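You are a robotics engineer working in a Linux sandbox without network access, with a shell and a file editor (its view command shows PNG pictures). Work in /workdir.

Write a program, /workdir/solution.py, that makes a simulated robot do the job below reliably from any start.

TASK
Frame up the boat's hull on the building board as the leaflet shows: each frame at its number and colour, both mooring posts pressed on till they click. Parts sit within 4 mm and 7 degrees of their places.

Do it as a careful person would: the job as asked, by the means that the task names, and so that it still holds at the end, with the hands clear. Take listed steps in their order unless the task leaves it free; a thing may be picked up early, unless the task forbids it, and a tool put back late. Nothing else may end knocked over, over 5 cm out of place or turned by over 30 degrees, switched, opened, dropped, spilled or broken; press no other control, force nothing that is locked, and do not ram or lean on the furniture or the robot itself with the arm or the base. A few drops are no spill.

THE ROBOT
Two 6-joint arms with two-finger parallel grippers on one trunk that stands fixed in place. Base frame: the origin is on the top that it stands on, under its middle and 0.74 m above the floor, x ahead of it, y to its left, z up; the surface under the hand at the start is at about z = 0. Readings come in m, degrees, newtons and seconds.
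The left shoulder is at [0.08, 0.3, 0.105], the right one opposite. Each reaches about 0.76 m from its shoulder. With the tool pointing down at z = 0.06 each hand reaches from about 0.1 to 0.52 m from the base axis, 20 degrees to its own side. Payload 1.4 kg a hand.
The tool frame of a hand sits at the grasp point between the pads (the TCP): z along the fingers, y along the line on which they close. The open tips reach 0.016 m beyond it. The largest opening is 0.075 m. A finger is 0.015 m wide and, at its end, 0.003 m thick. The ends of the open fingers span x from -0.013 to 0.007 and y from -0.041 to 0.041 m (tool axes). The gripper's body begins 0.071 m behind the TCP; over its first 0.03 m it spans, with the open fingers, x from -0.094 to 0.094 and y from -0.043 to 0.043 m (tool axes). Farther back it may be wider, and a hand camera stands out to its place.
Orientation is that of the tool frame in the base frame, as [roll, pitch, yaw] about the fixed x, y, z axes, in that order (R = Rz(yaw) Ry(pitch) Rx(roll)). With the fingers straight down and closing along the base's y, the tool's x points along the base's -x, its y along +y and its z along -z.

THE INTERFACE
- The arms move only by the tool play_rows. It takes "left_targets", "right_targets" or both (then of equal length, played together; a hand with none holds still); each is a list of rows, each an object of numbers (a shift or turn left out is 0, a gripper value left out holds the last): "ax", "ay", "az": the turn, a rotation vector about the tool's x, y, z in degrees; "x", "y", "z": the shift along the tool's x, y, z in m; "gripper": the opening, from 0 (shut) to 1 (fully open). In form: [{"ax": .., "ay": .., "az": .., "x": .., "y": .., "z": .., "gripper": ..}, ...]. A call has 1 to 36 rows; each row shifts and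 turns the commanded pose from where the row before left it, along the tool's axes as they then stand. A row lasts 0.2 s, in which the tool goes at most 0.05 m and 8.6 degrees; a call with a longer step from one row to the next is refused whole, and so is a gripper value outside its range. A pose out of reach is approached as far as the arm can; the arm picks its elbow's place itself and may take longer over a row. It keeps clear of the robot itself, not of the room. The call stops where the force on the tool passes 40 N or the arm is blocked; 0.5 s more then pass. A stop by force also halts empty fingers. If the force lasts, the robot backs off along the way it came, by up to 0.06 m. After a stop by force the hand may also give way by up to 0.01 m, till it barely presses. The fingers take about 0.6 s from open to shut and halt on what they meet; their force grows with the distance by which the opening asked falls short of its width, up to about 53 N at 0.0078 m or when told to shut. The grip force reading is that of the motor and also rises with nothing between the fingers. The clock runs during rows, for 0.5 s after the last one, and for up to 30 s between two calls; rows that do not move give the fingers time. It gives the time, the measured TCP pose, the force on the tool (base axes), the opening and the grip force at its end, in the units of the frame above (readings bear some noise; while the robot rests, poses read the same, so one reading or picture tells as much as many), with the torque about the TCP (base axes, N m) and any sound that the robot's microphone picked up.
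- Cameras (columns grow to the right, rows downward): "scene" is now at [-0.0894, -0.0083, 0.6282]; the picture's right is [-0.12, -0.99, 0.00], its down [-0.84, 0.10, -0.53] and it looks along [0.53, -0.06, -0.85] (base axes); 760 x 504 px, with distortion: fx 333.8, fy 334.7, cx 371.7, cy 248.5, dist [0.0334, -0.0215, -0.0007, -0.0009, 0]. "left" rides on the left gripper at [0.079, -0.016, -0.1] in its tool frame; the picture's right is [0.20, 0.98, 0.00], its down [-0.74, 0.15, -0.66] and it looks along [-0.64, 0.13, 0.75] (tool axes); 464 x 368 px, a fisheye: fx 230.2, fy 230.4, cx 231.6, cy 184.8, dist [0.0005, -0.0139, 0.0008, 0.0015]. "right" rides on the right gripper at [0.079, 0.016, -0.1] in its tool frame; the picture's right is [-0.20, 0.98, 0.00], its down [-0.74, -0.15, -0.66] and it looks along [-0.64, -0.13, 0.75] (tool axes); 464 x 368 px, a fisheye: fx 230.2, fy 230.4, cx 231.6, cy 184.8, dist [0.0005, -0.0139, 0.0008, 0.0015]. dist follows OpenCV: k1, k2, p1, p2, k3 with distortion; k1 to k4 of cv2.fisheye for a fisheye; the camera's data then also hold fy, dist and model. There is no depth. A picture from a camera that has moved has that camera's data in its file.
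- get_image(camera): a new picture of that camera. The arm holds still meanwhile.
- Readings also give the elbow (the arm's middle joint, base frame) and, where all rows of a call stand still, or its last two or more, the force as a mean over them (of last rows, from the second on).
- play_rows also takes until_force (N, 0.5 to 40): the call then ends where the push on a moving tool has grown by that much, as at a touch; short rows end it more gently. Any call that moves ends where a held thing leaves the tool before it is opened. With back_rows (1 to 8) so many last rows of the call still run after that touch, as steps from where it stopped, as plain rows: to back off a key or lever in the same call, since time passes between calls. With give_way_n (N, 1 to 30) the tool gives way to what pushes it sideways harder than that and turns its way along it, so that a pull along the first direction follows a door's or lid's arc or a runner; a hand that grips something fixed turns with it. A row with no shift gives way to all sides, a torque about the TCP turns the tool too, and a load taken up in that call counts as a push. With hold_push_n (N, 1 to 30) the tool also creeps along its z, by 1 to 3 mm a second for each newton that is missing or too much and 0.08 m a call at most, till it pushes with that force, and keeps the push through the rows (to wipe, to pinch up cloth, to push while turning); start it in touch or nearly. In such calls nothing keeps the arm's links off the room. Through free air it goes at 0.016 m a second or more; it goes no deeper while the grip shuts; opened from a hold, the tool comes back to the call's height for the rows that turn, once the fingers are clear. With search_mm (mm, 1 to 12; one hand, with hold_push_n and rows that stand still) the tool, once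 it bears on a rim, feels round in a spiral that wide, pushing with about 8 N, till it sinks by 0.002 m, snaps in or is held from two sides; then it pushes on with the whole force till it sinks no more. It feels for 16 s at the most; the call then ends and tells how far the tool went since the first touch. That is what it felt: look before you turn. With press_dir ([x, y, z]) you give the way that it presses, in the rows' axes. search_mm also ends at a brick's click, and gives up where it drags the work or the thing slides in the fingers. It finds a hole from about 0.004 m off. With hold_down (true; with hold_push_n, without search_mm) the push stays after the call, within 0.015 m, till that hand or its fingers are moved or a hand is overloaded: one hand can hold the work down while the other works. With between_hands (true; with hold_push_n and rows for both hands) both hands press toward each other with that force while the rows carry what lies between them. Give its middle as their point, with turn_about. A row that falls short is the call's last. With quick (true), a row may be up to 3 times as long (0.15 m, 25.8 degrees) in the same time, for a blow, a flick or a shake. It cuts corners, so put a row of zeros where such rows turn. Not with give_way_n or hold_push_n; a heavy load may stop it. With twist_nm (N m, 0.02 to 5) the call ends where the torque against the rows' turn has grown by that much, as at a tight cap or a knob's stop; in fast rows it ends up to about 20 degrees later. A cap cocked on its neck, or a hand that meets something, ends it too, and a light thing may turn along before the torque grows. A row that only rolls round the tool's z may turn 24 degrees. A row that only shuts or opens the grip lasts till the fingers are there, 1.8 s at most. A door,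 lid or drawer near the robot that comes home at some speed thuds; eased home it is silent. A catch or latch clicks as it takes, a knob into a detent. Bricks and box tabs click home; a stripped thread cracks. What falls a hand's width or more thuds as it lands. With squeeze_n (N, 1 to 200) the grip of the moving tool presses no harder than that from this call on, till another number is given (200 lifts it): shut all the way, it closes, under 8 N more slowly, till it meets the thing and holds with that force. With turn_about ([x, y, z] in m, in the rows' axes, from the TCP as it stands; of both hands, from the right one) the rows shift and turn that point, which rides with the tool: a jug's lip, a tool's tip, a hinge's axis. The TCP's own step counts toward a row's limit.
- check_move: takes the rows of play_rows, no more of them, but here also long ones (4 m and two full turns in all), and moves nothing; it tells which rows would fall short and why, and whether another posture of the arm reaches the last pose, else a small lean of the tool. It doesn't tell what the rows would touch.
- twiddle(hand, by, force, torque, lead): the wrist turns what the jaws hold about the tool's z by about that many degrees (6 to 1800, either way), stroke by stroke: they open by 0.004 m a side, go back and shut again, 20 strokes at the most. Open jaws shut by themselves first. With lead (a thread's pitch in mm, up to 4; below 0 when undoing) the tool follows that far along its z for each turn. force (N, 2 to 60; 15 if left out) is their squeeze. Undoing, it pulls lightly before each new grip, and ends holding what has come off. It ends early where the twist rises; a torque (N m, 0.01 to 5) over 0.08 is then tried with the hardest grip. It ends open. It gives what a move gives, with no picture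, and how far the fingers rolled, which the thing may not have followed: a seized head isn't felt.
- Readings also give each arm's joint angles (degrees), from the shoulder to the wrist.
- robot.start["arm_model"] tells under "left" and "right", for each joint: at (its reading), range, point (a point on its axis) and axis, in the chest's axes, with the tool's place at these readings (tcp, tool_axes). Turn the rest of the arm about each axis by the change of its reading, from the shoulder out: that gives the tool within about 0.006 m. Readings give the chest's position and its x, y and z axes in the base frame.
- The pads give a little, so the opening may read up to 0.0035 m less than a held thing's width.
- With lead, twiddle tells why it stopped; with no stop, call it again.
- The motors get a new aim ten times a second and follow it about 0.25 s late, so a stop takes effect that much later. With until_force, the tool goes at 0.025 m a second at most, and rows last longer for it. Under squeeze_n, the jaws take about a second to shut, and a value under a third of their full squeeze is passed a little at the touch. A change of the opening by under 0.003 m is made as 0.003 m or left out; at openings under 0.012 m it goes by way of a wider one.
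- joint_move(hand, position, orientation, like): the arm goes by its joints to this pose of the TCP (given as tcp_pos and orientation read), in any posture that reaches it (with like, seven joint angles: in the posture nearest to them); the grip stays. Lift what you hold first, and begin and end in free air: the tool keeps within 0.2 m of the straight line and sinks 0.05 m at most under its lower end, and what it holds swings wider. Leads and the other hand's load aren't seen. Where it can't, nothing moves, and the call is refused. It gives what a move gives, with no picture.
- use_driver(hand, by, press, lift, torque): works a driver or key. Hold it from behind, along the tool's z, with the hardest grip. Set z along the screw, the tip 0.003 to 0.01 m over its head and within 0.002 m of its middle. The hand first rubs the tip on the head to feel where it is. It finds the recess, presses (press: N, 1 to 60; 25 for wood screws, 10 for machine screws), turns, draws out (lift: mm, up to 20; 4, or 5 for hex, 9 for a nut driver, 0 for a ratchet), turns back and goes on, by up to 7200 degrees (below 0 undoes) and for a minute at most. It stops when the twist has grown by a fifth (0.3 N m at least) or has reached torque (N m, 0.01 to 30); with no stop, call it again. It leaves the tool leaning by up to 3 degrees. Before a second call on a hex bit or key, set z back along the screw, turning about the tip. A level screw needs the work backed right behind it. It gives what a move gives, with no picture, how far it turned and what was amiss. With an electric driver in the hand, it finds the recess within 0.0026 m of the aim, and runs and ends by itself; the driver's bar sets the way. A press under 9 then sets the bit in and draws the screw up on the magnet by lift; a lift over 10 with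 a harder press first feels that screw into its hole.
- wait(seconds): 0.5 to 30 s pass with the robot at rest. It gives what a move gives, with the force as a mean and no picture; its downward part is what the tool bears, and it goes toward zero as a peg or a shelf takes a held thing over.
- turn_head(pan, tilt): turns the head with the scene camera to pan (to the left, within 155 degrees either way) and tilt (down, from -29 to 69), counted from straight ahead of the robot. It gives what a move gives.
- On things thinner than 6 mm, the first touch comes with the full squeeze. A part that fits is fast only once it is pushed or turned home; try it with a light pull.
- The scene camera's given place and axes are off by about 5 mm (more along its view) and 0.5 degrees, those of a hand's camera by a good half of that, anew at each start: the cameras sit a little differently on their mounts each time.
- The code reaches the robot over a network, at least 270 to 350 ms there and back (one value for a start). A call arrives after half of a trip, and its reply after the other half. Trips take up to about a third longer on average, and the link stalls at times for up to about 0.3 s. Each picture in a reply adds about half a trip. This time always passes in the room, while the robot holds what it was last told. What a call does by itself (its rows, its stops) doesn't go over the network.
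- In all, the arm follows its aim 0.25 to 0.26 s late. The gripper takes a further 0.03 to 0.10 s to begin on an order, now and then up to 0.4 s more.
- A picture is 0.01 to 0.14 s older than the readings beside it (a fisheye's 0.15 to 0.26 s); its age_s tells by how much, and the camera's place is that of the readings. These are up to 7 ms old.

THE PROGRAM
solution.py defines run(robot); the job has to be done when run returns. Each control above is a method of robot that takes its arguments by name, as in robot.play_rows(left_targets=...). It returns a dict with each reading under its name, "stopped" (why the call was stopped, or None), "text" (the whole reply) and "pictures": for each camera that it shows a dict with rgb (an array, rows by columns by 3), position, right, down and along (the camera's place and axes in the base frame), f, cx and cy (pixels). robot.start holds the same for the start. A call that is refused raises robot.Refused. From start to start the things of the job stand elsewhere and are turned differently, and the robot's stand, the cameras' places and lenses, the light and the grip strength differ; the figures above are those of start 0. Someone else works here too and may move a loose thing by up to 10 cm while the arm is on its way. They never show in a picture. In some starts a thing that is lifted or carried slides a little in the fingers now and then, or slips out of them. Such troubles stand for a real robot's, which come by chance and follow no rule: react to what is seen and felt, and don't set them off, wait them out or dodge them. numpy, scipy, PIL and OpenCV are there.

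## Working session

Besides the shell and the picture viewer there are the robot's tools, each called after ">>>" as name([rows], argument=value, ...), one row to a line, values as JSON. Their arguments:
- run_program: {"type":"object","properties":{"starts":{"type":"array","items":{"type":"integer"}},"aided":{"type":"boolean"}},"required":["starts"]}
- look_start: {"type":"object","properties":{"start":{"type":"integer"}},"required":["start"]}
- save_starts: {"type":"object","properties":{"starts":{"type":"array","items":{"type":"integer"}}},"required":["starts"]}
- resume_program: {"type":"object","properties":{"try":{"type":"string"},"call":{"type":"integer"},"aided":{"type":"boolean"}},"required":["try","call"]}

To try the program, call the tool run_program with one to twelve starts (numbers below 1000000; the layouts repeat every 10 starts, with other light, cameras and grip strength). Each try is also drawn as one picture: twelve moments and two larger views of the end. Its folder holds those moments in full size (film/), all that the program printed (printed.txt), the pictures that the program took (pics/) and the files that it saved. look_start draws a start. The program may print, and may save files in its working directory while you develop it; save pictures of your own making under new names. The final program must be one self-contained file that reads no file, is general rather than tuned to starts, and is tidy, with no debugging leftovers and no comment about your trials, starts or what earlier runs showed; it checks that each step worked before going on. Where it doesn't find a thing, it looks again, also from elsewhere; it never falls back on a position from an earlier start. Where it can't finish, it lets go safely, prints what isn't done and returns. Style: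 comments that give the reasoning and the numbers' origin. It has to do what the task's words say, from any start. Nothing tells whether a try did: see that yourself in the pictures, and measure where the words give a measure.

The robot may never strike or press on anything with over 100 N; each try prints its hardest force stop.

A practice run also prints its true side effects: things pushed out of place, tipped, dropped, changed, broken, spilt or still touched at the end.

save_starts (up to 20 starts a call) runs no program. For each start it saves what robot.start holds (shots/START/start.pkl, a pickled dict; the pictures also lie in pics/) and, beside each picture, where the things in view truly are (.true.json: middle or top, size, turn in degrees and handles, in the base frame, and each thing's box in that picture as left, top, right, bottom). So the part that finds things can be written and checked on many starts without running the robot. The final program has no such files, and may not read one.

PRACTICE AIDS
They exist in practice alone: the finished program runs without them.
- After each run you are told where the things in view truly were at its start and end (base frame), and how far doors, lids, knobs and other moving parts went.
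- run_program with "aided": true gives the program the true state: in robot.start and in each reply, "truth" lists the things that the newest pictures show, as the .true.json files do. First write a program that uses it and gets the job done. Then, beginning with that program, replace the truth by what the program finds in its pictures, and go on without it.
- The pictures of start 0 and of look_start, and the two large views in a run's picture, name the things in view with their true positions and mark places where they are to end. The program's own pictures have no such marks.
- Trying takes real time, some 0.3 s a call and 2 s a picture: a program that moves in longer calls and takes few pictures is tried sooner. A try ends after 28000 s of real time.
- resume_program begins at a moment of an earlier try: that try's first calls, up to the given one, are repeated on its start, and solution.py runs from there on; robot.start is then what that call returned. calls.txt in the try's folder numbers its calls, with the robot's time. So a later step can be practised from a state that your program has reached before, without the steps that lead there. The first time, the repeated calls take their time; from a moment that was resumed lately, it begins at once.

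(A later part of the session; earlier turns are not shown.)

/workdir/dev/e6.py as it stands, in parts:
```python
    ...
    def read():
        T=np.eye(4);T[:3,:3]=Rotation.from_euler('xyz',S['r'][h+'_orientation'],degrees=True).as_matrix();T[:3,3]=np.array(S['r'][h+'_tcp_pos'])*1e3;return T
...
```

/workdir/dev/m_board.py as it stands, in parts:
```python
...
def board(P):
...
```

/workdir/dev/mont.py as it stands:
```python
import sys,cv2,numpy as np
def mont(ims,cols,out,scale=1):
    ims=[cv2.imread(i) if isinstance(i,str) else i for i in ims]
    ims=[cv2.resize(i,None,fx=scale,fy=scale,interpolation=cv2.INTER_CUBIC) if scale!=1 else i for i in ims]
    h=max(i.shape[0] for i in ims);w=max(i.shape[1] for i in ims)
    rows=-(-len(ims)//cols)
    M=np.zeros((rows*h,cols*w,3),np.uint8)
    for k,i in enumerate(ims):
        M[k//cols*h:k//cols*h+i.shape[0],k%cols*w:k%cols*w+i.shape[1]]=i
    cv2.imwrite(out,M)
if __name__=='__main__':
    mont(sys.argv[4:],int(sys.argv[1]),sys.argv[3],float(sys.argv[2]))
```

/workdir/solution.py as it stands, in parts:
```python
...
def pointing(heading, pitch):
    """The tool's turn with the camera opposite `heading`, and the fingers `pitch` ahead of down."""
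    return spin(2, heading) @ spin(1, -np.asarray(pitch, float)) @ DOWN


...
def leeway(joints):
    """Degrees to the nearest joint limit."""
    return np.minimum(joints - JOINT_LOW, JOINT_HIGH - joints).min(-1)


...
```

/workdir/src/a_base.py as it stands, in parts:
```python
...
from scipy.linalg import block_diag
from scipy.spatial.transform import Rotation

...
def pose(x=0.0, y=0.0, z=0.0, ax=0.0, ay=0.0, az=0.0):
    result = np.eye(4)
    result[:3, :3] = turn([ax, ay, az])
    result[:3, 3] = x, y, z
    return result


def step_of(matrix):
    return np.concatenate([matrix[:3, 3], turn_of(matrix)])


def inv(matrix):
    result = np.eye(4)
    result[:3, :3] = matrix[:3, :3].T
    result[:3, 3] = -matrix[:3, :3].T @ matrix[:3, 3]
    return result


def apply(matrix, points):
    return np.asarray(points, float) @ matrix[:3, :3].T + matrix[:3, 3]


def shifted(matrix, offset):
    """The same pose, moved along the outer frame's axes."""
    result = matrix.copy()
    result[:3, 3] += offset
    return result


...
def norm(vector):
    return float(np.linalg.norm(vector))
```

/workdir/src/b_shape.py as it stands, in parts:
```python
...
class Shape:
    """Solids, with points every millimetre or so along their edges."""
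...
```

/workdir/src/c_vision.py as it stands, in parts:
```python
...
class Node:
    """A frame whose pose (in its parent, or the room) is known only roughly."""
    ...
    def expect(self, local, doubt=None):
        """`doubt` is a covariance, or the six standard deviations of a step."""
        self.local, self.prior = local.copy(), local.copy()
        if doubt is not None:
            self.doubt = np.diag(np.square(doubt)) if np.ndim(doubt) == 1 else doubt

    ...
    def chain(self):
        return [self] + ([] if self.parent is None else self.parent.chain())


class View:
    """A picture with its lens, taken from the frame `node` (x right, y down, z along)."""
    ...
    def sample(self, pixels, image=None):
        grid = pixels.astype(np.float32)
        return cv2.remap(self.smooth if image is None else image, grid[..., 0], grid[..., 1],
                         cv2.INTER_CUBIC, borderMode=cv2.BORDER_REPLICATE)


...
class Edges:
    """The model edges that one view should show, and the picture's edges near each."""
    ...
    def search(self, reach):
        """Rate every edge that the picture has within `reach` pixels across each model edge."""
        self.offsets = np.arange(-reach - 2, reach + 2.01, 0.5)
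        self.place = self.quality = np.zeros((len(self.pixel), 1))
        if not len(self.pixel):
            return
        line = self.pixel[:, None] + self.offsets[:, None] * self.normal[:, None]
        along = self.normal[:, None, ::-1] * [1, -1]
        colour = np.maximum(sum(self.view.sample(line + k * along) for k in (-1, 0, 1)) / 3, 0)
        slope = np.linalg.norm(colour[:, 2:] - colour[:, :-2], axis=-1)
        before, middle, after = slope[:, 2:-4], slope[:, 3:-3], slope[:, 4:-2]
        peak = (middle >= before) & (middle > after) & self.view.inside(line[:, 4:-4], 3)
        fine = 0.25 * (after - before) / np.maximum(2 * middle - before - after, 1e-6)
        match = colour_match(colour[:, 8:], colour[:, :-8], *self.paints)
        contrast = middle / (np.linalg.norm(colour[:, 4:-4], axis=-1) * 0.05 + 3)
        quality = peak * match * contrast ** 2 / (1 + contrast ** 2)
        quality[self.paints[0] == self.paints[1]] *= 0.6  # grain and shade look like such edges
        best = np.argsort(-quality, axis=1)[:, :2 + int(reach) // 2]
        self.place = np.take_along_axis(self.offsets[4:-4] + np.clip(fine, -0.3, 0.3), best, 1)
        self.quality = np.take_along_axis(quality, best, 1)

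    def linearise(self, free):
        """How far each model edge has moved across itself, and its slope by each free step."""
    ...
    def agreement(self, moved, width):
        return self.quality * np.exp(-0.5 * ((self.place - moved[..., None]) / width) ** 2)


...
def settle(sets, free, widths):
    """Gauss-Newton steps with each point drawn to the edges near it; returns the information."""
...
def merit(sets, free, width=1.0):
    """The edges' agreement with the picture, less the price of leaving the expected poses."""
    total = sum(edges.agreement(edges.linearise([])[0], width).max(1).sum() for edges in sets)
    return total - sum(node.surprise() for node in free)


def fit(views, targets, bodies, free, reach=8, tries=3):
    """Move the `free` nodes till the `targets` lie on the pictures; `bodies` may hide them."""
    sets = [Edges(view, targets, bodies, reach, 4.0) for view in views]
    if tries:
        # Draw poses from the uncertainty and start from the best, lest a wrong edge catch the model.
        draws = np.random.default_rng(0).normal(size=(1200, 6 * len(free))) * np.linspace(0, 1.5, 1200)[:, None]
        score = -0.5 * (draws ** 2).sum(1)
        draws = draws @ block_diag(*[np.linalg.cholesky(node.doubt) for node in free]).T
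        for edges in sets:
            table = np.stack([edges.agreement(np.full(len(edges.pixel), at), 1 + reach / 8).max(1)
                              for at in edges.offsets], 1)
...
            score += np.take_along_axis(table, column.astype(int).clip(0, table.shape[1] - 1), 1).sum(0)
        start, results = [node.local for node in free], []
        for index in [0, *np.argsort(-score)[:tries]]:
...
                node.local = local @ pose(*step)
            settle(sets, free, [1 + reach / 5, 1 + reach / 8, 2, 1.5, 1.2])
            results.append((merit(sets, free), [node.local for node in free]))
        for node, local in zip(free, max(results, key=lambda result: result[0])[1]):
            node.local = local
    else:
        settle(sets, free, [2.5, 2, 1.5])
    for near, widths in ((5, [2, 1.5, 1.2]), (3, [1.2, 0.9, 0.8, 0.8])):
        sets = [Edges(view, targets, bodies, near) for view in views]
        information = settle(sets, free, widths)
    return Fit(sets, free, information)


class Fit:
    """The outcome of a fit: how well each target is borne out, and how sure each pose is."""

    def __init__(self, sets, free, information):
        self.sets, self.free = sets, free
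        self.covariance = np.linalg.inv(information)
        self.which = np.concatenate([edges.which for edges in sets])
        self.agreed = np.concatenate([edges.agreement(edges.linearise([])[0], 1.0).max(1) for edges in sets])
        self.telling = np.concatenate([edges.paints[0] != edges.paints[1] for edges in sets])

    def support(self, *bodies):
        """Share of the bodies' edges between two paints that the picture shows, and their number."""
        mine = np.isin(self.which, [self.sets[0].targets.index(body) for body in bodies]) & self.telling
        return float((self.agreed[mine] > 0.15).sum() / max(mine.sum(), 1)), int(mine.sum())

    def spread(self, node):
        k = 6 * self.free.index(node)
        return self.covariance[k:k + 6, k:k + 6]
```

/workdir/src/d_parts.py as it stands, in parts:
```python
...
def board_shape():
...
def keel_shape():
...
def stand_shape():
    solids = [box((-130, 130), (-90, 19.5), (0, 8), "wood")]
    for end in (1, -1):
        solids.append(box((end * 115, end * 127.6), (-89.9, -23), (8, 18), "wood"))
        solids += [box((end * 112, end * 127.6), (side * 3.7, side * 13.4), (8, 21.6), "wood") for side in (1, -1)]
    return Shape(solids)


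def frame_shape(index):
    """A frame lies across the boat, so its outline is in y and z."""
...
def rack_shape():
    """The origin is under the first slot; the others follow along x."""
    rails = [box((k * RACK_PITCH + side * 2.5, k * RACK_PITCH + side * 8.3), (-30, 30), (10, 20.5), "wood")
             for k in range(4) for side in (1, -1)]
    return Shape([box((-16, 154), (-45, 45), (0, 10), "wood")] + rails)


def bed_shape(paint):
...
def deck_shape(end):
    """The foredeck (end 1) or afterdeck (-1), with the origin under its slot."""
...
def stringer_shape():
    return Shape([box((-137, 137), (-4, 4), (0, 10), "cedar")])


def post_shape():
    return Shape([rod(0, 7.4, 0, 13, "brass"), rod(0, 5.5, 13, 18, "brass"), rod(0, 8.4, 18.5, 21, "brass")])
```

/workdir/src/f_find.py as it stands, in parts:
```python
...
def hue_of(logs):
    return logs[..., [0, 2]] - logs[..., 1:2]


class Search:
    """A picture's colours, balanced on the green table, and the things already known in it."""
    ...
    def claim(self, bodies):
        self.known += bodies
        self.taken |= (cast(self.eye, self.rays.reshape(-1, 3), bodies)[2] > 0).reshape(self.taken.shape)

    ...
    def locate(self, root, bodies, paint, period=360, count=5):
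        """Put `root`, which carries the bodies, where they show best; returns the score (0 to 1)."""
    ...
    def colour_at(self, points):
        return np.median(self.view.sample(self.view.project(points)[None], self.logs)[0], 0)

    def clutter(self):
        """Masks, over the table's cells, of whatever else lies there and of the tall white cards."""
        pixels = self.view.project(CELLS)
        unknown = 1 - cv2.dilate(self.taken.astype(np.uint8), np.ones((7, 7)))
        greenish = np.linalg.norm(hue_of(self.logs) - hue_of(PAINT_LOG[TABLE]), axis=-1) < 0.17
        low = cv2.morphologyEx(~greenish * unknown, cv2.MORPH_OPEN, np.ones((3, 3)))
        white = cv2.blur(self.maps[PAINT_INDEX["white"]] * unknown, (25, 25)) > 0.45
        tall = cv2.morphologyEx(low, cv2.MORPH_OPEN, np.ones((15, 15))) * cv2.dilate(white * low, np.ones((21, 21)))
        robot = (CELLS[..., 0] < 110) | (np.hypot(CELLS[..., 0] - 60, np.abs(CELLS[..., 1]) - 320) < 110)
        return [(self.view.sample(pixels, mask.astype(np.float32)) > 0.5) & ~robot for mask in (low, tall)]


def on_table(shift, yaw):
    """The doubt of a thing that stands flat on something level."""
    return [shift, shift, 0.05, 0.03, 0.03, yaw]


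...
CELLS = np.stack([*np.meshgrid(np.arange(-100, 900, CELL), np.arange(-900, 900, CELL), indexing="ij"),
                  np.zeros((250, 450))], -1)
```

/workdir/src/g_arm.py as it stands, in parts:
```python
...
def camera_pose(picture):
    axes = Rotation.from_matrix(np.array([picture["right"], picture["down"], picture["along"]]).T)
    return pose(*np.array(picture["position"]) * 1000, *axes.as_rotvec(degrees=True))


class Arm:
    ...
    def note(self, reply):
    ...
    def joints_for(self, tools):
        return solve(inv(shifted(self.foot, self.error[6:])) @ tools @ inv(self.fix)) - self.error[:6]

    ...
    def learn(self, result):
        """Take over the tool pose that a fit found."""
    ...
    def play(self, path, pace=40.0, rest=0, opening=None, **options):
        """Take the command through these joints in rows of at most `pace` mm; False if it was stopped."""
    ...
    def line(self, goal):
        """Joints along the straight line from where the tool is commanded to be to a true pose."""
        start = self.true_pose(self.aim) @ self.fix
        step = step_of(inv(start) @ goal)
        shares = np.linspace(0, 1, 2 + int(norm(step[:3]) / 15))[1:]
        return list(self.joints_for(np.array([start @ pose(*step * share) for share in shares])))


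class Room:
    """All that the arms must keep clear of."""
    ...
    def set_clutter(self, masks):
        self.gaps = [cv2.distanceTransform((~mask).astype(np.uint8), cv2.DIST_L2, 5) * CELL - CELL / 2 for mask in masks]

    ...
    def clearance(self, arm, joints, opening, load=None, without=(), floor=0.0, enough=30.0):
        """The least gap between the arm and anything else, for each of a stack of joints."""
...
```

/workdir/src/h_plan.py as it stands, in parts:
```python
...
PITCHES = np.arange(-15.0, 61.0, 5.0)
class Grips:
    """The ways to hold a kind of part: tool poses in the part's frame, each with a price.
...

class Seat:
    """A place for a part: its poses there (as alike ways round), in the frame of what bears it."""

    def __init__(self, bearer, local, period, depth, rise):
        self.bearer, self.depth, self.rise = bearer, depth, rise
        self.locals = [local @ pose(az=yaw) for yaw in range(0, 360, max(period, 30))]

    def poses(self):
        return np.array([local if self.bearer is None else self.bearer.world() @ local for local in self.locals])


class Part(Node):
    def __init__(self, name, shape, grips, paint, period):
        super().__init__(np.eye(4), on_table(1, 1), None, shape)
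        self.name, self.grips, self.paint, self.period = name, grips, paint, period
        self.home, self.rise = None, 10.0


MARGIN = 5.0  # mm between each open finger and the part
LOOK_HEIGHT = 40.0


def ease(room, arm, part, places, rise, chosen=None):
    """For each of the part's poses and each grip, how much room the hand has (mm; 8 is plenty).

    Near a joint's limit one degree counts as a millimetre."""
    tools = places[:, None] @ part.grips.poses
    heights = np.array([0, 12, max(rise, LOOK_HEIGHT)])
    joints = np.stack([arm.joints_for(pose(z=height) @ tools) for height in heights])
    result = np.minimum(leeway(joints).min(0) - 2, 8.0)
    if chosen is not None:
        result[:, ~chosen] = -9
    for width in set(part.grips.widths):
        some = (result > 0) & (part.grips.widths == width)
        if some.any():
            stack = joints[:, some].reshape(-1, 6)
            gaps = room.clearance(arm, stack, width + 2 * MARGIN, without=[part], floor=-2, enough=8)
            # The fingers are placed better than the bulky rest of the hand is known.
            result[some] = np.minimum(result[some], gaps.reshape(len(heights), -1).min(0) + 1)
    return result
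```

```bash
cd /workdir && python3 - <<'E'
s=open('src/c_vision.py').read()
a=s.index("def fit(");b=s.index("class Fit:")
s=s[:a]+'''def fit(views, targets, bodies, free, reach=None, tries=3):
    """Move the `free` nodes till the `targets` lie on the pictures; `bodies` may hide them."""
    root = block_diag(*[np.linalg.cholesky(node.doubt) for node in free])
    if reach is None:  # as far as the doubts let most of the edges stray
        strays = np.vstack([Edges(view, targets, bodies, 0, 8.0).linearise(free)[1] @ root for view in views])
        reach = int(np.clip(2.5 * np.percentile([0, *np.linalg.norm(strays, axis=1)], 85), 5, 32))
    sets = [Edges(view, targets, bodies, reach, 4.0) for view in views]
    # Draw poses from the doubts and start from the best, lest a wrong edge catch the model.
    draws = np.random.default_rng(0).normal(size=(1500, len(root))) * np.linspace(0, 1.5, 1500)[:, None]
    score = -0.5 * (draws ** 2).sum(1)
    draws = draws @ root.T
    for edges in sets:
        table = np.stack([edges.agreement(np.full(len(edges.pixel), at), 1 + reach / 8).max(1)
                          for at in edges.offsets], 1)
        column = (edges.linearise(free)[1] @ draws.T - edges.offsets[0]) * 2 + 0.5
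        score += np.take_along_axis(table, column.astype(int).clip(0, table.shape[1] - 1), 1).sum(0)
    start, results = [node.local for node in free], []
    for index in [0, *np.argsort(-score)[:tries]]:
        for node, local, step in zip(free, start, draws[index].reshape(-1, 6)):
            node.local = local @ pose(*step)
        settle(sets, free, [1 + reach / 5, 1 + reach / 8, 2, 1.5, 1.2])
        results.append((merit(sets, free), [node.local for node in free]))
    for node, local in zip(free, max(results, key=lambda result: result[0])[1]):
        node.local = local
    if reach > 15:  # after so long a way, other edges are in sight
        return fit(views, targets, bodies, free, 10, tries)
    for near, widths in ((5, [2, 1.5, 1.2]), (3, [1.2, 0.9, 0.8, 0.8])):
        sets = [Edges(view, targets, bodies, near) for view in views]
        information = settle(sets, free, widths)
    return Fit(sets, free, information)


'''+s[b:]
s=s.replace("if not len(self.pixel):\n            return","if not len(self.pixel) or not reach:\n            return")
open('src/c_vision.py','w').write(s)
s=open('src/f_find.py').read()
s=s.replace("        return [(self.view.sample(pixels, mask.astype(np.float32)) > 0.5) & ~robot for mask in (low, tall)]",
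"        low, tall = (self.view.sample(pixels, mask.astype(np.float32)) > 0.5 for mask in (low, tall))\n        return low & ~robot, tall & (CELLS[..., 0] > 300)  # nearer white is the robot's own")
open('src/f_find.py','w').write(s)
s=open('src/h_plan.py').read()
a=s.index("class Seat:")
s=s[:a]+'''class Seat:
    """A place for a part, in the frame of what bears it (None for the table).

    The part first meets its bearer `depth` above the place, and is clear of its neighbours `rise` above it."""

    def __init__(self, bearer, local, depth, rise):
        self.bearer, self.local, self.depth, self.rise = bearer, local, depth, rise

    def world(self):
        return self.local if self.bearer is None else self.bearer.world() @ self.local


class Part(Node):
    """A loose part; it looks the same after a turn by `period` (1 for a round one)."""

    def __init__(self, name, shape, grips, paint, period, home):
        super().__init__(np.eye(4), on_table(1, 1), None, shape)
        self.name, self.grips, self.paint, self.period, self.home = name, grips, paint, period, home
        self.ways = np.array([pose(az=yaw) for yaw in range(0, 360, max(period, 30))])
        self.seat, self.done = None, False

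    def rest_in(self, seat, doubt):
        self.seat, self.parent = seat, seat.bearer
        self.expect(seat.local, doubt)

    def error(self, seat):
        """The step from the seat to where the part is, the nearest way round."""
        step = min((step_of(inv(seat.world()) @ self.world() @ way) for way in self.ways), key=lambda step: abs(step[5]))
        return step * [1, 1, 1, 1, 1, self.period > 1]


def make_parts(board):
    """The parts in the leaflet's order, each with its home."""
    keel = Part("keel", keel_shape(), Grips([(x, 0, (x / 50) ** 2) for x in range(-120, 121, 40)], (0, 180), 28, 16, [6]),
                "wood", 360, Seat(board, pose(z=BOARD_TOP), 42, 55))
    parts = [keel]
    grips = Grips([(0, y, (y / 10) ** 2) for y in (-14, -7, 0, 7, 14)], (90, 270), 48, 38, [4])
    for k, x in enumerate(STATIONS):
        parts.append(Part(f"frame {k + 1}", frame_shape(k), grips, "wood", 180, Seat(keel, pose(x, 0, 6), 34, 70)))
    grips = Grips([(x, 0, (x / 5) ** 2) for x in (-3, 0, 3)], (0, 180), 20, 14, [36])
    for name, paint, x in (("servo bed", "navy", -40), ("motor bed", "copper", 0), ("ballast saddle", "lead", 40)):
        parts.append(Part(name, bed_shape(paint), grips, paint, 180, Seat(keel, pose(x, 0, 30), 10, 48)))
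    grips = Grips([(x, 0, (x / 70) ** 2) for x in (-120, -80, 80, 120)], (0, 180), 5, -2, [8])
    for name, y in (("far stringer", NOTCH_Y), ("near stringer", -NOTCH_Y)):
        parts.append(Part(name, stringer_shape(), grips, "cedar", 180, Seat(keel, pose(0, y, 56), 10, 25)))
    for name, end in (("afterdeck", -1), ("foredeck", 1)):
        grips = Grips([(-end * 44.8, 0, 0)], (0, 90, 180, 270), 11, 5.5, [26, 27.6])
        parts.append(Part(name, deck_shape(end), grips, "deck", 360, Seat(keel, pose(end * PEG_X, 0, SHEER), 15, 30)))
    grips = Grips([(0, 0, 0)], range(0, 360, 30), 13, 5, [16.8])
    for name, end in (("stern post", -1), ("bow post", 1)):
        parts.append(Part(name, post_shape(), grips, "brass", 1, Seat(keel, pose(end * PEG_X, 0, 70), 11, 25)))
    return parts


OPEN_GAP, RELEASE_GAP = 5.0, 2.5  # between each finger and the part, before taking it and after letting go
LOOK_HEIGHT = 40.0


def strain(room, arm, part, places, rise, gap, chosen=None):
    """For each of the part's poses and each grip, the price of the hand's lack of room there.

    8 mm of room are plenty; near a joint's limit, a degree counts as a millimetre."""
    tools = places[:, None] @ part.grips.poses
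    heights = np.array([0, 12, max(rise, LOOK_HEIGHT)])
    joints = np.stack([arm.joints_for(pose(z=height) @ tools) for height in heights])
    ease = np.minimum(leeway(joints).min(0) - 2, 8.0)
    if chosen is not None:
        ease[:, ~chosen] = 0
    for width in set(part.grips.widths):
        some = (ease > 0) & (part.grips.widths == width)
        if some.any():
            gaps = room.clearance(arm, joints[:, some].reshape(-1, 6), width + 2 * gap, without=[part], floor=-2, enough=8)
            ease[some] = np.minimum(ease[some], gaps.reshape(len(heights), -1).min(0))
    return np.where(ease > 0, (8 - ease) ** 2 / 8 + 3 / (ease + 0.2).clip(0.2), np.inf)


def plan(room, arms, part, stops):
    """The arm, grip, seat and way round for the part's next move.

    That is its home where one grip serves both ends, else one of the `stops()` on the way."""
    def puts(seat, chosen):
        return [strain(room, arm, part, seat.world() @ part.ways, seat.rise, RELEASE_GAP, mask) for arm, mask in zip(arms, chosen)]

    def best(starts, ends):
        prices = np.array([start + end + part.grips.prices for start, end in zip(starts, ends)])
        return prices.min(), *np.unravel_index(prices.argmin(), prices.shape)

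    takes = [strain(room, arm, part, part.world()[None], part.seat.rise, OPEN_GAP) for arm in arms]
    homes = puts(part.home, [None, None])
    moves = [(*best(takes, homes), part.home)]
    if moves[0][0] > STOP_PRICE + 4:
        for stop in stops():
            there = [strain(room, arm, part, stop.world()[None], stop.rise, OPEN_GAP, np.isfinite(home).any(0))
                     for arm, home in zip(arms, homes)]
            onward = best(there, homes)[0]
            if np.isfinite(onward):
                price, *move = best(takes, puts(stop, [np.isfinite(take[0]) for take in takes]))
                moves.append((price + onward + STOP_PRICE, *move, stop))
    price, arm, way, grip, seat = min(moves, key=lambda move: move[0])
    return (arms[arm], grip, seat, part.ways[way]) if np.isfinite(price) else None


STOP_PRICE = 10.0


def route(room, arm, goal, opening):
    """Joints from here to the goal, with the shoulder raising the hand over what lies between."""
    load = None
    if arm.held:
        load = apply(inv(arm.tool.world()) @ arm.held.world(), arm.held.shape.points[::12])
    ways = np.linspace(arm.aim, goal, 3 + int(np.abs(goal - arm.aim).max() / 6))
    lifts = np.arange(0, 64, 3.0)
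    grid = ways[:, None] - lifts[:, None] * np.eye(6)[1]
    # Nothing that may have been overlooked on the table is higher than 70 mm.
    gaps = room.clearance(arm, grid.reshape(-1, 6), opening, load, [arm.held], floor=70).reshape(len(ways), -1)
    wanted = np.minimum(gaps.max(1, keepdims=True) - 1, 25)
    needed = lifts[(gaps >= wanted).argmax(1)]
    needed = np.max([np.roll(np.pad(needed, 1, "edge"), shift)[1:-1] for shift in (-1, 0, 1)], 0)
    needed = np.minimum(np.maximum.accumulate(needed), np.maximum.accumulate(needed[::-1])[::-1])
    return [*(ways - needed[:, None] * np.eye(6)[1]), goal]
'''
open('src/h_plan.py','w').write(s)
E
cat > src/i_job.py <<'E'
# ---------------------------------------------------------------- the job

class Mishap(Exception):
    """A step did not work out; the part has to be found and tried again."""


class Job:
    def __init__(self, robot):
        self.robot, self.room = robot, Room()
        self.arms = [Arm(robot, side) for side in ("left", "right")]
        self.board = Node(np.eye(4), shape=board_shape())
        self.stand = Node(np.eye(4), shape=stand_shape())
        self.racks = [Node(np.eye(4), shape=rack_shape()) for _ in range(2)]
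        self.slots = [Seat(rack, pose(k * RACK_PITCH, 0, 10), 11, 66) for rack in self.racks for k in range(4)]
        self.parts = make_parts(self.board)
        self.keel, self.frames, self.stringers = self.parts[0], self.parts[1:9], self.parts[12:14]

    # ---- getting about

    def park(self, arm, posture=PARKED):
        """Fold the arm and swing it aside; only there does it stretch out, if at all."""
        parked, posture = (joints * [arm.sign, 1, 1, 1, 1, 1] for joints in (PARKED, posture))
        path = []
        if arm.aim[0] * arm.sign < PARKED[0] - 5:
            path = route(self.room, arm, np.append(np.clip(arm.aim[0], -50, 50), PARKED[1:]), arm.opening) + [parked]
        if path or np.abs(arm.aim - posture).max() > 3:
            arm.play(path + [posture], 48)

    def travel(self, arm, goal, opening=None):
        """Go by a safe way to a true tool pose."""
        for other in self.arms:
            if other is not arm:
                self.park(other)
        arm.fix, arm.fresh = np.eye(4), True
        arm.note(arm.reply)
        joints = arm.joints_for(goal)
        if arm.aim[0] * arm.sign > PARKED[0] - 5:
            self.park(arm)
            arm.play([np.append(arm.sign * 50, PARKED[1:])], 48)
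        path = route(self.room, arm, joints, max(arm.opening, opening or 0))
        if not arm.play(path, 32 if arm.held else 42, 1, opening):
            raise Mishap(f"the {arm.side} arm was stopped on its way ({arm.reply['stopped']})")

    # ---- the overview

    def overview(self, pan=0):
        for arm in self.arms:
            self.park(arm, OUT_OF_SIGHT)
        self.robot.turn_head(pan=pan, tilt=52)
        picture = self.robot.get_image(camera="scene")["pictures"]["scene"]
        return Search(View(picture, Node(camera_pose(picture))))

    def survey(self):
        """Find the board, the stand and the racks with all that is in them."""
        search = self.overview()
        score = search.locate(self.board, [self.board], "white")
        search.claim([self.board])
        self.keel.rest_in(Seat(self.stand, pose(-8.5, 0, 8), 14, 24), on_table(1.5, 0.3))
        for stringer, (x, y) in zip(self.stringers, ((2.9, -39), (-3.1, -79))):
            stringer.rest_in(Seat(self.stand, pose(x, y, 18), 2, 15), on_table(2, 0.7))
        bodies = [self.stand, self.keel] + self.stringers
        scores = [score, search.locate(self.stand, bodies, "wood", count=4)]
        search.claim(bodies)
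        blank = Shape(self.frames[1].shape.solids[:1])
        for rack in self.racks:
            bodies = [rack] + [Node(slot.local, None, rack, blank) for slot in self.slots[:4]]
            scores.append(search.locate(rack, bodies, "wood", 180, 4))
            search.claim(bodies)
        # Which frame is in which slot shows in the coloured patch at its top.
        patch = np.stack(np.meshgrid([-1.0, 1], [-6, -2, 2, 6], [55, 59]), -1).reshape(-1, 3)
        seen = np.array([search.colour_at(apply(slot.world(), patch)) for slot in self.slots])
        misfit = seen - PAINT_LOG[[PAINT_INDEX[colour] for colour in COLOURS]][:, None]
        misfit = (hue_of(misfit) ** 2).sum(-1) + 0.5 * misfit.mean(-1) ** 2
        for frame, slot in zip(self.frames, linear_sum_assignment(misfit)[1]):
            frame.rest_in(self.slots[slot], [0.4, 1.5, 0.1, 0.5, 2, 0.5])
        self.room.bodies = [self.board, self.stand, *self.racks, self.keel, *self.frames, *self.stringers]
        log("survey", np.round(scores, 2), linear_sum_assignment(misfit)[1] , step_of(self.board.local))
        self.find_loose(Search(search.view))

    def find_loose(self, search):
        """Find the parts that lie on the bare table, and map what else is there."""
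        loose = [part for part in self.parts if part.seat is None or part.seat.bearer is None]
        self.room.bodies = [body for body in self.room.bodies if body not in loose]
        search.claim(self.room.bodies)
        for part in sorted(loose, key=lambda part: -np.ptp(part.shape.corners, axis=0).max()):
            part.parent = part.seat = None
            score = search.locate(part, [part], part.paint, part.period, 6)
            log("found", part.name, round(score, 2), step_of(part.local)[[0, 1, 5]])
            if score > 0.55:
                part.rest_in(Seat(None, part.local, 0, 15), on_table(2, 3))
                search.claim([part])
                self.room.bodies.append(part)
        self.room.set_clutter(search.clutter())

    # ---- close looks

    def look(self, arm, targets, loose):
        """Fit the tool's pose and those of the `loose` nodes to a new picture of the hand's camera."""
        view = arm.picture()
        for node in loose:
            node.expect(node.local)
        return fit([view], targets, self.room.bodies + arm.fingers, [arm.tool] + loose)

    def boat(self):
        return [body for body in self.room.bodies if self.board in body.chain()]

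    def calibrate(self, arm):
        """Learn where the camera sits from the fingers, and the joints' offsets from the board."""
        for k, (x, heading, pitch) in enumerate(((-40, 0, 35), (-110, 25, 25), (0, -55, 30))):
            tool = self.board.world() @ pose(arm.sign * x, -25, 110 - 10 * k, az=90) @ pointing(arm.sign * heading, pitch)
            tool = max((shifted(tool, [-back, 0, 0]) for back in range(0, 90, 10)),
                       key=lambda tool: min(leeway(arm.joints_for(tool)), 8))
            self.travel(arm, tool, (75, 45, 20)[k])
            view = arm.picture()
            bodies = self.room.bodies + arm.shells
            if k == 0:
                fit([view], arm.shells, bodies, [arm.camera])
            result = fit([view], [self.board], self.room.bodies + arm.fingers, [arm.tool], tries=8)
            result = fit([view], [self.board] + arm.shells, bodies, [arm.tool, arm.camera], 5)
            log("calibrate", arm.side, result.support(self.board), result.support(*arm.shells))
            if result.support(self.board)[0] > 0.6:
                arm.learn(result)
                arm.camera.expect(arm.camera.local, result.spread(arm.camera) + np.diag([0.1] * 3 + [0.001] * 3))
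            log("   ", arm.error, step_of(inv(arm.mount) @ arm.camera.local))

    def sight(self, arm, part, first):
        """Measure a part that is about to be taken."""
        root = part.chain()[-1]
        family = [body for body in self.room.bodies if root in body.chain()]
        if root is not self.board:
            root.expect(root.local, on_table(6, 2.5 if root is not part else 5) if first else on_table(1, 1))
        result = self.look(arm, family, list(dict.fromkeys(node for node in (root, part) if node is not self.board)))
        share, count = result.support(part)
        log("sight", part.name, result.support(part), result.support(*family), step_of(inv(root.prior) @ root.local), step_of(inv(part.prior) @ part.local))
        if share < 0.5 or count < 12:
            raise Mishap(f"the {part.name} is not where it was seen")
        arm.learn(result)

    def watch(self, arm):
        """Measure the held part and, near it, the boat."""
        part = arm.held
        result = self.look(arm, self.boat() + [part], [arm.palm])
        log("watch", result.support(part), result.support(self.board), "tool", step_of(inv(arm.tool.prior) @ arm.tool.local), "palm", step_of(arm.palm.local))
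        arm.learn(result)

    # ---- handling

    def take(self, arm, part, grip):
        hold, width = part.grips.poses[grip], part.grips.widths[grip]
        self.travel(arm, pose(z=LOOK_HEIGHT) @ part.world() @ hold, width + 2 * OPEN_GAP)
        self.sight(arm, part, True)
        above = part.shape.high[2] - apply(hold, [0, 0, 16])[2] + 8 if part is not self.keel else 32
        arm.play(arm.line(pose(z=above) @ part.world() @ hold), 15, 1)
        self.sight(arm, part, False)
        if not arm.play(arm.line(part.world() @ hold), 6, until_force=18):
            raise Mishap(f"the fingers met something on the way to the {part.name}")
        self.sight(arm, part, False)
        off = step_of(inv(part.world() @ hold) @ arm.tool.world())
        arm.play([], rest=2, opening=0)
        log("closed", arm.opening, "off", off)
        # The pads centre the part and square it up; the rest stays as it was seen.
        arm.palm.expect(np.eye(4), [1.2, 0.4, 1.2, 0.8, 1.5, 0.6])
        part.parent, arm.held = arm.palm, part
        part.expect(inv(hold @ pose(off[0], 0, off[2], 0, off[4], 0)))
        rise, part.seat = part.seat.rise, None
        if not arm.play(arm.line(pose(z=rise) @ arm.tool.world()), 10):
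            raise Mishap(f"the {part.name} did not come free")

    def carry_to(self, arm, place):
        """The tool pose that brings the held part to a place."""
        return place @ inv(arm.held.world()) @ arm.tool.world()

    def put(self, arm, part, seat, way):
        def place(height):
            return pose(z=height) @ seat.world() @ way

        self.travel(arm, self.carry_to(arm, place(seat.rise)))
        self.watch(arm)
        arm.play(arm.line(self.carry_to(arm, place(seat.depth + 5))), 10, 1)
        for _ in range(3):
            self.watch(arm)
            log("hover", part.error(seat))
            arm.play([arm.aim + 0.8 * (arm.joints_for(self.carry_to(arm, place(seat.depth + 4))) - arm.joints)], 10, 1)
        self.watch(arm)
        log("hover", part.error(seat))
        for _ in range(4):
            down = [float(value) for value in -arm.tool.world()[2, :3]]
            arm.play([], rest=3, hold_push_n=10, search_mm=5, press_dir=down)
            arm.aim = arm.joints
            log("search", part.error(seat))
            self.watch(arm)
            log("   seen", part.error(seat))
            if part.error(seat)[2] < 2:
                break
        arm.play([], rest=2, opening=arm.opening + 2 * RELEASE_GAP + 3)
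        local = inv(seat.bearer.world()) @ part.world()
        part.rest_in(seat, [1.5, 1.5, 3, 2, 2, 2])
        part.expect(local)
        arm.held = None
        arm.play(arm.line(pose(z=35) @ arm.tool.world()), 12, 1)
        self.sight(arm, part, False)
        log("RESULT", part.name, part.error(seat))
        part.doubt = np.diag(np.square([0.4, 0.4, 0.2, 0.3, 0.3, 0.3]))
        part.done = seat is part.home

    def stops(self, part):
        return []

    def build(self):
        if not self.room.bodies:
            self.survey()
            for arm in self.arms:
                self.calibrate(arm)
        for part in self.parts[:9]:
            while not part.done:
                checkpoint(self)
                move = plan(self.room, self.arms, part, lambda: self.stops(part))
                if move is None:
                    break
                arm, grip, seat, way = move
                log("PLAN", part.name, arm.side, PITCHES[grip % len(PITCHES)], apply(part.grips.poses[grip], [0, 0, 10]))
                self.take(arm, part, grip)
                self.put(arm, part, seat, way)
E
sed -i 's/^from scipy.spatial/from scipy.optimize import linear_sum_assignment\nfrom scipy.spatial/' src/a_base.py
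cat > dev/harness.py <<'E'


# ================= development harness (not part of the final program)
import pickle, glob, os, sys, time, traceback, io
np.set_printoptions(precision=1, suppress=True, linewidth=220)
DEV = dict(calls=0, time=0.0, looks=0, tape=[], robot=None)
def fmt(a):
    if isinstance(a, tuple): return '(' + ','.join(fmt(b) for b in a) + ')'
    if isinstance(a, float): return f'{a:.2f}'
    if isinstance(a, np.ndarray) and a.ndim == 1 and a.dtype.kind == 'f': return '[' + ' '.join(f'{x:.1f}' if abs(a).max() > 1 else f'{x:.2f}' for x in a) + ']'
    return str(a)
def log(*a):
    with open('log.txt', 'a') as f: f.write(f"{DEV['time']:.0f} #{DEV['calls']} L{DEV['looks']} " + ' '.join(fmt(b) for b in a) + '\n')
class Tap:
    def __init__(self, robot):
        DEV['robot'] = robot; self.start = robot.start; self.Refused = robot.Refused
    def __reduce__(self): return (str, ('tap',))
    def __getattr__(self, name):
        def call(**kw):
            r = getattr(DEV['robot'], name)(**kw); DEV['calls'] += 1; DEV['time'] = r.get('time') or DEV['time']
            with open('tape.pkl', 'ab') as f: pickle.dump((name, kw, dict(r)), f)
            extra = [l for l in r['text'].split('\n') if not l.startswith(('left_', 'right_', 'chest', 'head', 'time'))] if name != 'get_image' else []
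            if extra and (r.get('stopped') or len(extra) > 1 or len(extra[0]) > 45): log('  TEXT', extra)
            return r
        return call
class Pk(pickle.Pickler):
    def persistent_id(self, o):
        if isinstance(o, type) and globals().get(o.__name__) is o and o.__module__ == Job.__module__: return o.__name__
class Un(pickle.Unpickler):
    def persistent_load(self, n): return globals()[n]
def ckname(r): return 'ck_%.1f_%s.pkl' % (r['time'], '_'.join('%d' % round(x * 1e4) for x in list(r['left_tcp_pos']) + list(r['right_tcp_pos'])))
def checkpoint(job):
    r = DEV['robot'].play_rows(left_targets=[{}]); DEV['calls'] += 1
    with open('tape.pkl', 'ab') as f: pickle.dump(('checkpoint', {}, dict(r)), f)
    for a in job.arms: a.reply = {k: v for k, v in a.reply.items() if k != 'pictures'}
    with open(ckname(r), 'wb') as f: Pk(f).dump((job, DEV['calls'], DEV['looks']))
    log('CHECKPOINT call', DEV['calls'], 'cpu', time.process_time())
_fit = fit
def fit(views, targets, bodies, free, reach=None, tries=3):
    DEV['depth'] = DEV.get('depth', 0) + 1
    try: res = _fit(views, targets, bodies, free, reach, tries)
    finally: DEV['depth'] -= 1
    if views[0].fisheye and not DEV['depth']:
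        DEV['looks'] += 1; sc = 2; e = res.sets[0]; moved = e.linearise([])[0]
        im = cv2.resize((255 * (views[0].rgb[..., ::-1] / 255) ** 0.75).astype(np.uint8), None, fx=sc, fy=sc, interpolation=cv2.INTER_CUBIC)
        for p, q in zip(e.pixel + moved[:, None] * e.normal, res.agreed):
            cv2.circle(im, tuple(np.round(((p + 0.5) * sc - 0.5) * 16).astype(int)), 14, (0, 255, 0) if q > 0.15 else (0, 0, 255), -1, cv2.LINE_AA, 4)
        cv2.putText(im, 'L%d' % DEV['looks'], (5, 25), 0, 0.8, (0, 255, 255), 2)
        os.makedirs('L', exist_ok=True); cv2.imwrite('L/%d.jpg' % DEV['looks'], im, [cv2.IMWRITE_JPEG_QUALITY, 85])
    return res
def run(robot):
    cv2.setNumThreads(1)
    tap = Tap(robot)
    with open('tape.pkl', 'ab') as f: pickle.dump(('start', {}, dict(robot.start)), f)
    if robot.start['time'] > 1:
        job, DEV['calls'], DEV['looks'] = Un(open(glob.glob('/workdir/runs/*/' + ckname(robot.start))[0], 'rb')).load()
        job.robot = tap
        for a in job.arms: a.robot = tap
        if 'refresh' in globals(): refresh(job)
    else: job = Job(tap)
    try: job.build()
    except Exception as e:
        log('CRASH', traceback.format_exc()); print('CRASH', repr(e))
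E
cat > mk.sh <<'E'
#!/bin/bash
cd /workdir; (echo "import os; os.environ['OPENBLAS_NUM_THREADS']='1'"; for f in src/*.py; do cat $f; done; cat dev/harness.py) > solution.py; python3 -c "import solution"
E
chmod +x mk.sh; ./mk.sh
sed -i 's/self.parts\[:9\]/self.parts[:3]/' src/i_job.py; ./mk.sh
```

```text
(no output)
```

>>> run_program(starts=[14], aided=true)

```text
start 14: the program ran to its end; ended at 151 s after 51 calls; force stops 0; side effects: hf keel is still touched; picture: runs/012_start14/film.png
truly, at the start (base frame, m): plywood keel middle [0.274, 0.208, 0.049], turned -90.0 degrees; hull frame middle [0.182, -0.176, 0.04], turned -96.0 degrees; hull frame middle [0.228, -0.181, 0.04], turned -96.0 degrees; hull frame middle [0.274, -0.186, 0.04], turned -96.0 degrees; hull frame middle [0.32, -0.191, 0.04], turned -96.0 degrees; hull frame middle [0.278, -0.333, 0.04], turned -87.0 degrees; hull frame middle [0.324, -0.331, 0.04], turned -87.0 degrees; hull frame middle [0.369, -0.329, 0.04], turned -87.0 degrees; hull frame middle [0.415, -0.326, 0.04], turned -87.0 degrees; motor bed middle [0.3, -0.508, 0.016], turned -77.0 degrees; servo bed middle [0.356, -0.45, 0.016], turned -111.0 degrees; ballast saddle middle [0.515, -0.454, 0.012], turned -84.0 degrees; deck stringer middle [0.195, 0.211, 0.023], turned -90.0 degrees; deck stringer middle [0.235, 0.205, 0.023], turned -90.0 degrees; pointed foredeck middle [0.614, -0.318, 0.008], turned -91.0 degrees; rounded afterdeck middle [0.493, 0.331, 0.008], turned -125.0 degrees
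truly, at the end (base frame, m): plywood keel middle [0.484, 0.005, 0.079], turned -88.0 degrees; hull frame middle [0.182, -0.176, 0.04], turned -96.0 degrees; hull frame middle [0.228, -0.181, 0.04], turned -96.0 degrees; hull frame middle [0.274, -0.186, 0.04], turned -96.0 degrees; hull frame middle [0.32, -0.191, 0.04], turned -96.0 degrees; hull frame middle [0.278, -0.333, 0.04], turned -87.0 degrees; hull frame middle [0.324, -0.331, 0.04], turned -87.0 degrees; hull frame middle [0.369, -0.329, 0.04], turned -87.0 degrees; hull frame middle [0.415, -0.326, 0.04], turned -87.0 degrees; motor bed middle [0.3, -0.508, 0.016], turned -77.0 degrees; servo bed middle [0.356, -0.45, 0.016], turned -111.0 degrees; ballast saddle middle [0.515, -0.454, 0.012], turned -84.0 degrees; deck stringer middle [0.195, 0.211, 0.023], turned -90.0 degrees; deck stringer middle [0.235, 0.205, 0.023], turned -90.0 degrees; pointed foredeck middle [0.614, -0.318, 0.008], turned -91.0 degrees; rounded afterdeck middle [0.493, 0.331, 0.008], turned -125.0 degrees
CRASH Mishap('the keel is not where it was seen')
```

```bash
cd /workdir && cat > dev/L.py <<'E'
import sys,cv2,glob
sys.path.insert(0,'/workdir/dev')
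from mont import mont
d=glob.glob('/workdir/runs/*'+sys.argv[1])[-1];cols=int(sys.argv[2])
ims=[cv2.imread(f'{d}/L/{k}.jpg')[:600] for k in sys.argv[3:]]
mont(ims,cols,'/workdir/tmp/a.png',min(1,1600/cols/928))
E
cut -c1-330 runs/012_start14/log.txt | grep -v '^  '; python3 dev/L.py 012_start14 3 3 5 7 15 16 17 18 22 23
```

```text
5 #1 L0   TEXT ["left joints allow a turn about the tool's z of: [120.0, -120.0]"]
11 #2 L0   TEXT ["right joints allow a turn about the tool's z of: [120.0, -120.0]"]
12 #4 L0 survey [0.83 0.85 0.79 0.70] [6 0 2 4 7 3 5 1] [493.2 -0.3 0.0 0.0 -0.0 -90.4]
12 #4 L0 found foredeck 0.82 [613.8 -333.8 -91.5]
12 #4 L0 found afterdeck 0.87 [512.1 349.5 -125.4]
12 #4 L0 found servo bed 0.80 [356.1 -448.4 69.7]
12 #4 L0 found motor bed 0.79 [299.3 -504.5 103.2]
12 #4 L0 found ballast saddle 0.87 [513.9 -452.2 96.0]
12 #4 L0 found stern post 0.70 [403.0 412.6 0.2]
12 #4 L0 found bow post 0.70 [517.1 439.8 0.0]
22 #5 L0   TEXT ["right joints allow a turn about the tool's z of: [120.0, -120.0]"]
24 #6 L0   TEXT ["left joints allow a turn about the tool's z of: [120.0, -120.0]"]
27 #7 L0   TEXT ["left joints allow a turn about the tool's z of: [120.0, -120.0]"]
31 #8 L0   TEXT ["left joints allow a turn about the tool's z of: [150.0, -80.0]"]
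31 #9 L3 calibrate left (0.99,433) (0.64,245)
31 #9 L3     [-0.8 -0.5 0.0 -2.0 0.7 -0.9 -5.8 2.6 -0.2] [1.3 -2.8 1.6 0.3 -0.2 -0.0]
33 #10 L3   TEXT ["left joints allow a turn about the tool's z of: [170.0, -60.0]"]
33 #11 L5 calibrate left (0.99,297) (0.66,247)
33 #11 L5     [-1.0 -0.7 0.2 -2.1 0.8 -0.7 -4.6 2.8 -0.2] [0.8 -2.4 1.7 0.2 0.1 -0.0]
38 #12 L5   TEXT ["left joints allow a turn about the tool's z of: [100.0, -140.0]"]
38 #13 L7 calibrate left (0.99,293) (0.69,211)
38 #13 L7     [-0.3 -0.5 0.1 -2.4 0.5 -1.3 -7.8 0.7 -0.3] [0.9 -1.9 1.9 -0.1 0.1 -0.1]
44 #14 L7   TEXT ["left joints allow a turn about the tool's z of: [120.0, -120.0]"]
47 #15 L7   TEXT ["right joints allow a turn about the tool's z of: [120.0, -120.0]"]
51 #16 L7   TEXT ["right joints allow a turn about the tool's z of: [80.0, -150.0]"]
51 #17 L10 calibrate right (1.00,414) (0.71,247)
51 #17 L10     [-0.4 -0.1 0.1 -0.1 0.6 -4.0 -1.5 -1.2 -0.0] [-4.2 -3.7 1.2 0.0 -0.1 -0.1]
54 #18 L10   TEXT ["right joints allow a turn about the tool's z of: [70.0, -170.0]"]
54 #19 L12 calibrate right (0.99,300) (0.66,245)
54 #19 L12     [-0.3 -0.2 0.2 -0.1 0.5 -4.2 -1.0 -0.8 -0.1] [-4.4 -3.0 1.5 0.0 0.0 -0.1]
58 #20 L12   TEXT ["right joints allow a turn about the tool's z of: [140.0, -90.0]"]
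58 #21 L14 calibrate right (0.99,303) (0.67,227)
58 #21 L14     [-0.6 -0.2 0.2 -0.1 0.5 -4.0 -1.8 -0.4 -0.1] [-4.8 -2.2 1.6 0.1 0.2 -0.0]
58 #22 L14 CHECKPOINT call 22 cpu 10.85
58 #22 L14 PLAN keel right 35.00 [-1.4 0.0 24.9]
62 #23 L14   TEXT ["right joints allow a turn about the tool's z of: [150.0, -90.0]"]
62 #24 L15 sight keel (0.89,19) (0.98,322) [-0.57 0.15 0.00 -0.00 0.00 -0.13] [0.48 -0.03 0.00 -0.00 0.00 -0.05]
64 #25 L15   TEXT ["right joints allow a turn about the tool's z of: [140.0, -90.0]"]
64 #26 L16 sight keel (0.81,21) (0.98,323) [0.10 0.06 -0.00 -0.00 0.00 -0.02] [1.3 -0.0 0.0 -0.0 0.0 0.1]
67 #27 L16   TEXT ["right joints allow a turn about the tool's z of: [150.0, -90.0]"]
67 #28 L17 sight keel (0.81,73) (0.85,331) [-0.30 0.04 0.00 -0.00 0.00 -0.03] [0.14 0.26 0.01 -0.00 -0.00 0.02]
69 #29 L17   TEXT ["right joints allow a turn about the tool's z of: [150.0, -90.0]"]
69 #29 L17 closed 5.50 off [4.0 0.1 -1.1 0.3 1.1 0.4]
70 #30 L17   TEXT ["right joints allow a turn about the tool's z of: [140.0, -90.0]"]
74 #31 L17   TEXT ["right joints allow a turn about the tool's z of: [10.0, -50.0]"]
74 #32 L18 watch (0.85,126) (0.96,133) tool [1.2 -2.1 -1.8 0.3 -0.0 0.0] palm [-0.4 -0.1 -1.5 0.1 -0.1 -0.4]
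76 #33 L18   TEXT ["right joints allow a turn about the tool's z of: [20.0, -50.0]"]
76 #34 L19 watch (0.85,123) (1.00,199) tool [2.2 -0.6 -0.2 -0.0 0.2 0.1] palm [-0.4 0.0 -1.6 0.2 -0.1 -0.5]
76 #34 L19 hover [7.1 0.7 42.8 -0.4 -1.4 -0.3]
78 #35 L19   TEXT ["right joints allow a turn about the tool's z of: [20.0, -50.0]"]
78 #36 L20 watch (0.84,124) (0.98,199) tool [0.37 -0.21 0.27 -0.04 -0.01 -0.02] palm [-0.4 0.1 -1.7 0.3 -0.2 -0.6]
78 #36 L20 hover [3.2 -0.2 43.7 -0.3 -0.8 0.1]
80 #37 L20   TEXT ["right joints allow a turn about the tool's z of: [20.0, -50.0]"]
80 #38 L21 watch (0.89,125) (1.00,201) tool [0.57 -0.15 -0.31 -0.02 0.03 0.04] palm [-1.0 -0.0 -1.0 0.7 0.4 -0.5]
80 #38 L21 hover [2.5 -0.9 43.1 0.2 -1.3 -0.3]
82 #39 L21   TEXT ["right joints allow a turn about the tool's z of: [20.0, -50.0]"]
82 #40 L22 watch (0.94,123) (0.99,190) tool [-1.5 0.7 -0.2 -0.1 -0.1 -0.1] palm [-2.6 -0.3 1.0 0.3 0.5 -0.2]
82 #40 L22 hover [-7.7 1.3 50.4 0.2 0.9 0.3]
94 #41 L22   TEXT ["right joints allow a turn about the tool's z of: [180.0, -50.0]", 'the right tool went since the first touch: [-0.0045, 0.0041, -0.0117]', 'stopped in row 3 (right hand): it sank and bears again, or is held from two sides; the commanded pose is now the measured one']
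94 #41 L22 search [-22.1 -4.1 21.6 1.7 6.5 0.8]
94 #42 L23 watch (0.97,126) (1.00,204) tool [0.51 -0.58 -0.83 -0.00 -0.02 0.02] palm [-3.1 -0.3 0.7 0.2 0.1 -0.1]
94 #42 L23    seen [-21.3 -2.8 22.0 1.5 6.8 0.9]
112 #43 L23   TEXT ["right joints allow a turn about the tool's z of: [180.0, -50.0]", 'the right tool went since the first touch: [-0.0023, -0.0001, -0.0016]']
112 #43 L23 search [-19.3 -3.3 19.9 1.8 10.1 1.7]
112 #44 L24 watch (0.58,123) (0.97,194) tool [-3.8 1.6 0.9 -0.4 -0.4 -0.2] palm [-3.3 -0.3 -2.0 -0.4 1.4 0.1]
112 #44 L24    seen [-20.0 -5.3 22.9 1.1 9.0 2.3]
129 #45 L24   TEXT ["right joints allow a turn about the tool's z of: [180.0, -50.0]", 'the right tool went since the first touch: [-0.0004, -0.0017, -0.0012]']
129 #45 L24 search [-17.7 -4.9 23.4 3.2 12.1 1.0]
129 #46 L25 watch (0.46,122) (0.74,183) tool [-0.72 -0.23 0.73 -0.11 -0.09 -0.55] palm [-4.1 -0.1 -1.8 -0.6 2.3 -1.2]
129 #46 L25    seen [-18.6 -4.3 23.2 4.2 11.2 2.6]
147 #47 L25   TEXT ["right joints allow a turn about the tool's z of: [180.0, -60.0]", 'the right tool went since the first touch: [0.0, -0.0011, -0.0011]']
147 #47 L25 search [-21.4 -5.5 21.7 4.4 12.5 1.4]
147 #48 L26 watch (0.33,115) (0.91,149) tool [1.2 -1.0 -2.5 0.1 0.0 0.2] palm [-5.2 0.1 -1.4 -1.9 2.5 -2.8]
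147 #48 L26    seen [-19.1 -4.7 22.3 4.3 11.9 3.3]
149 #49 L26   TEXT ["right joints allow a turn about the tool's z of: [180.0, -60.0]"]
151 #50 L26   TEXT ["right joints allow a turn about the tool's z of: [180.0, -60.0]"]
151 #51 L27 sight keel (0.17,98) (0.68,334) [0.00 0.00 0.00 0.00 0.00 0.00] [0.5 4.7 2.0 4.1 1.4 -2.0]
151 #51 L27 CRASH Traceback (most recent call last):
<run_path>.Mishap: the keel is not where it was seen
```

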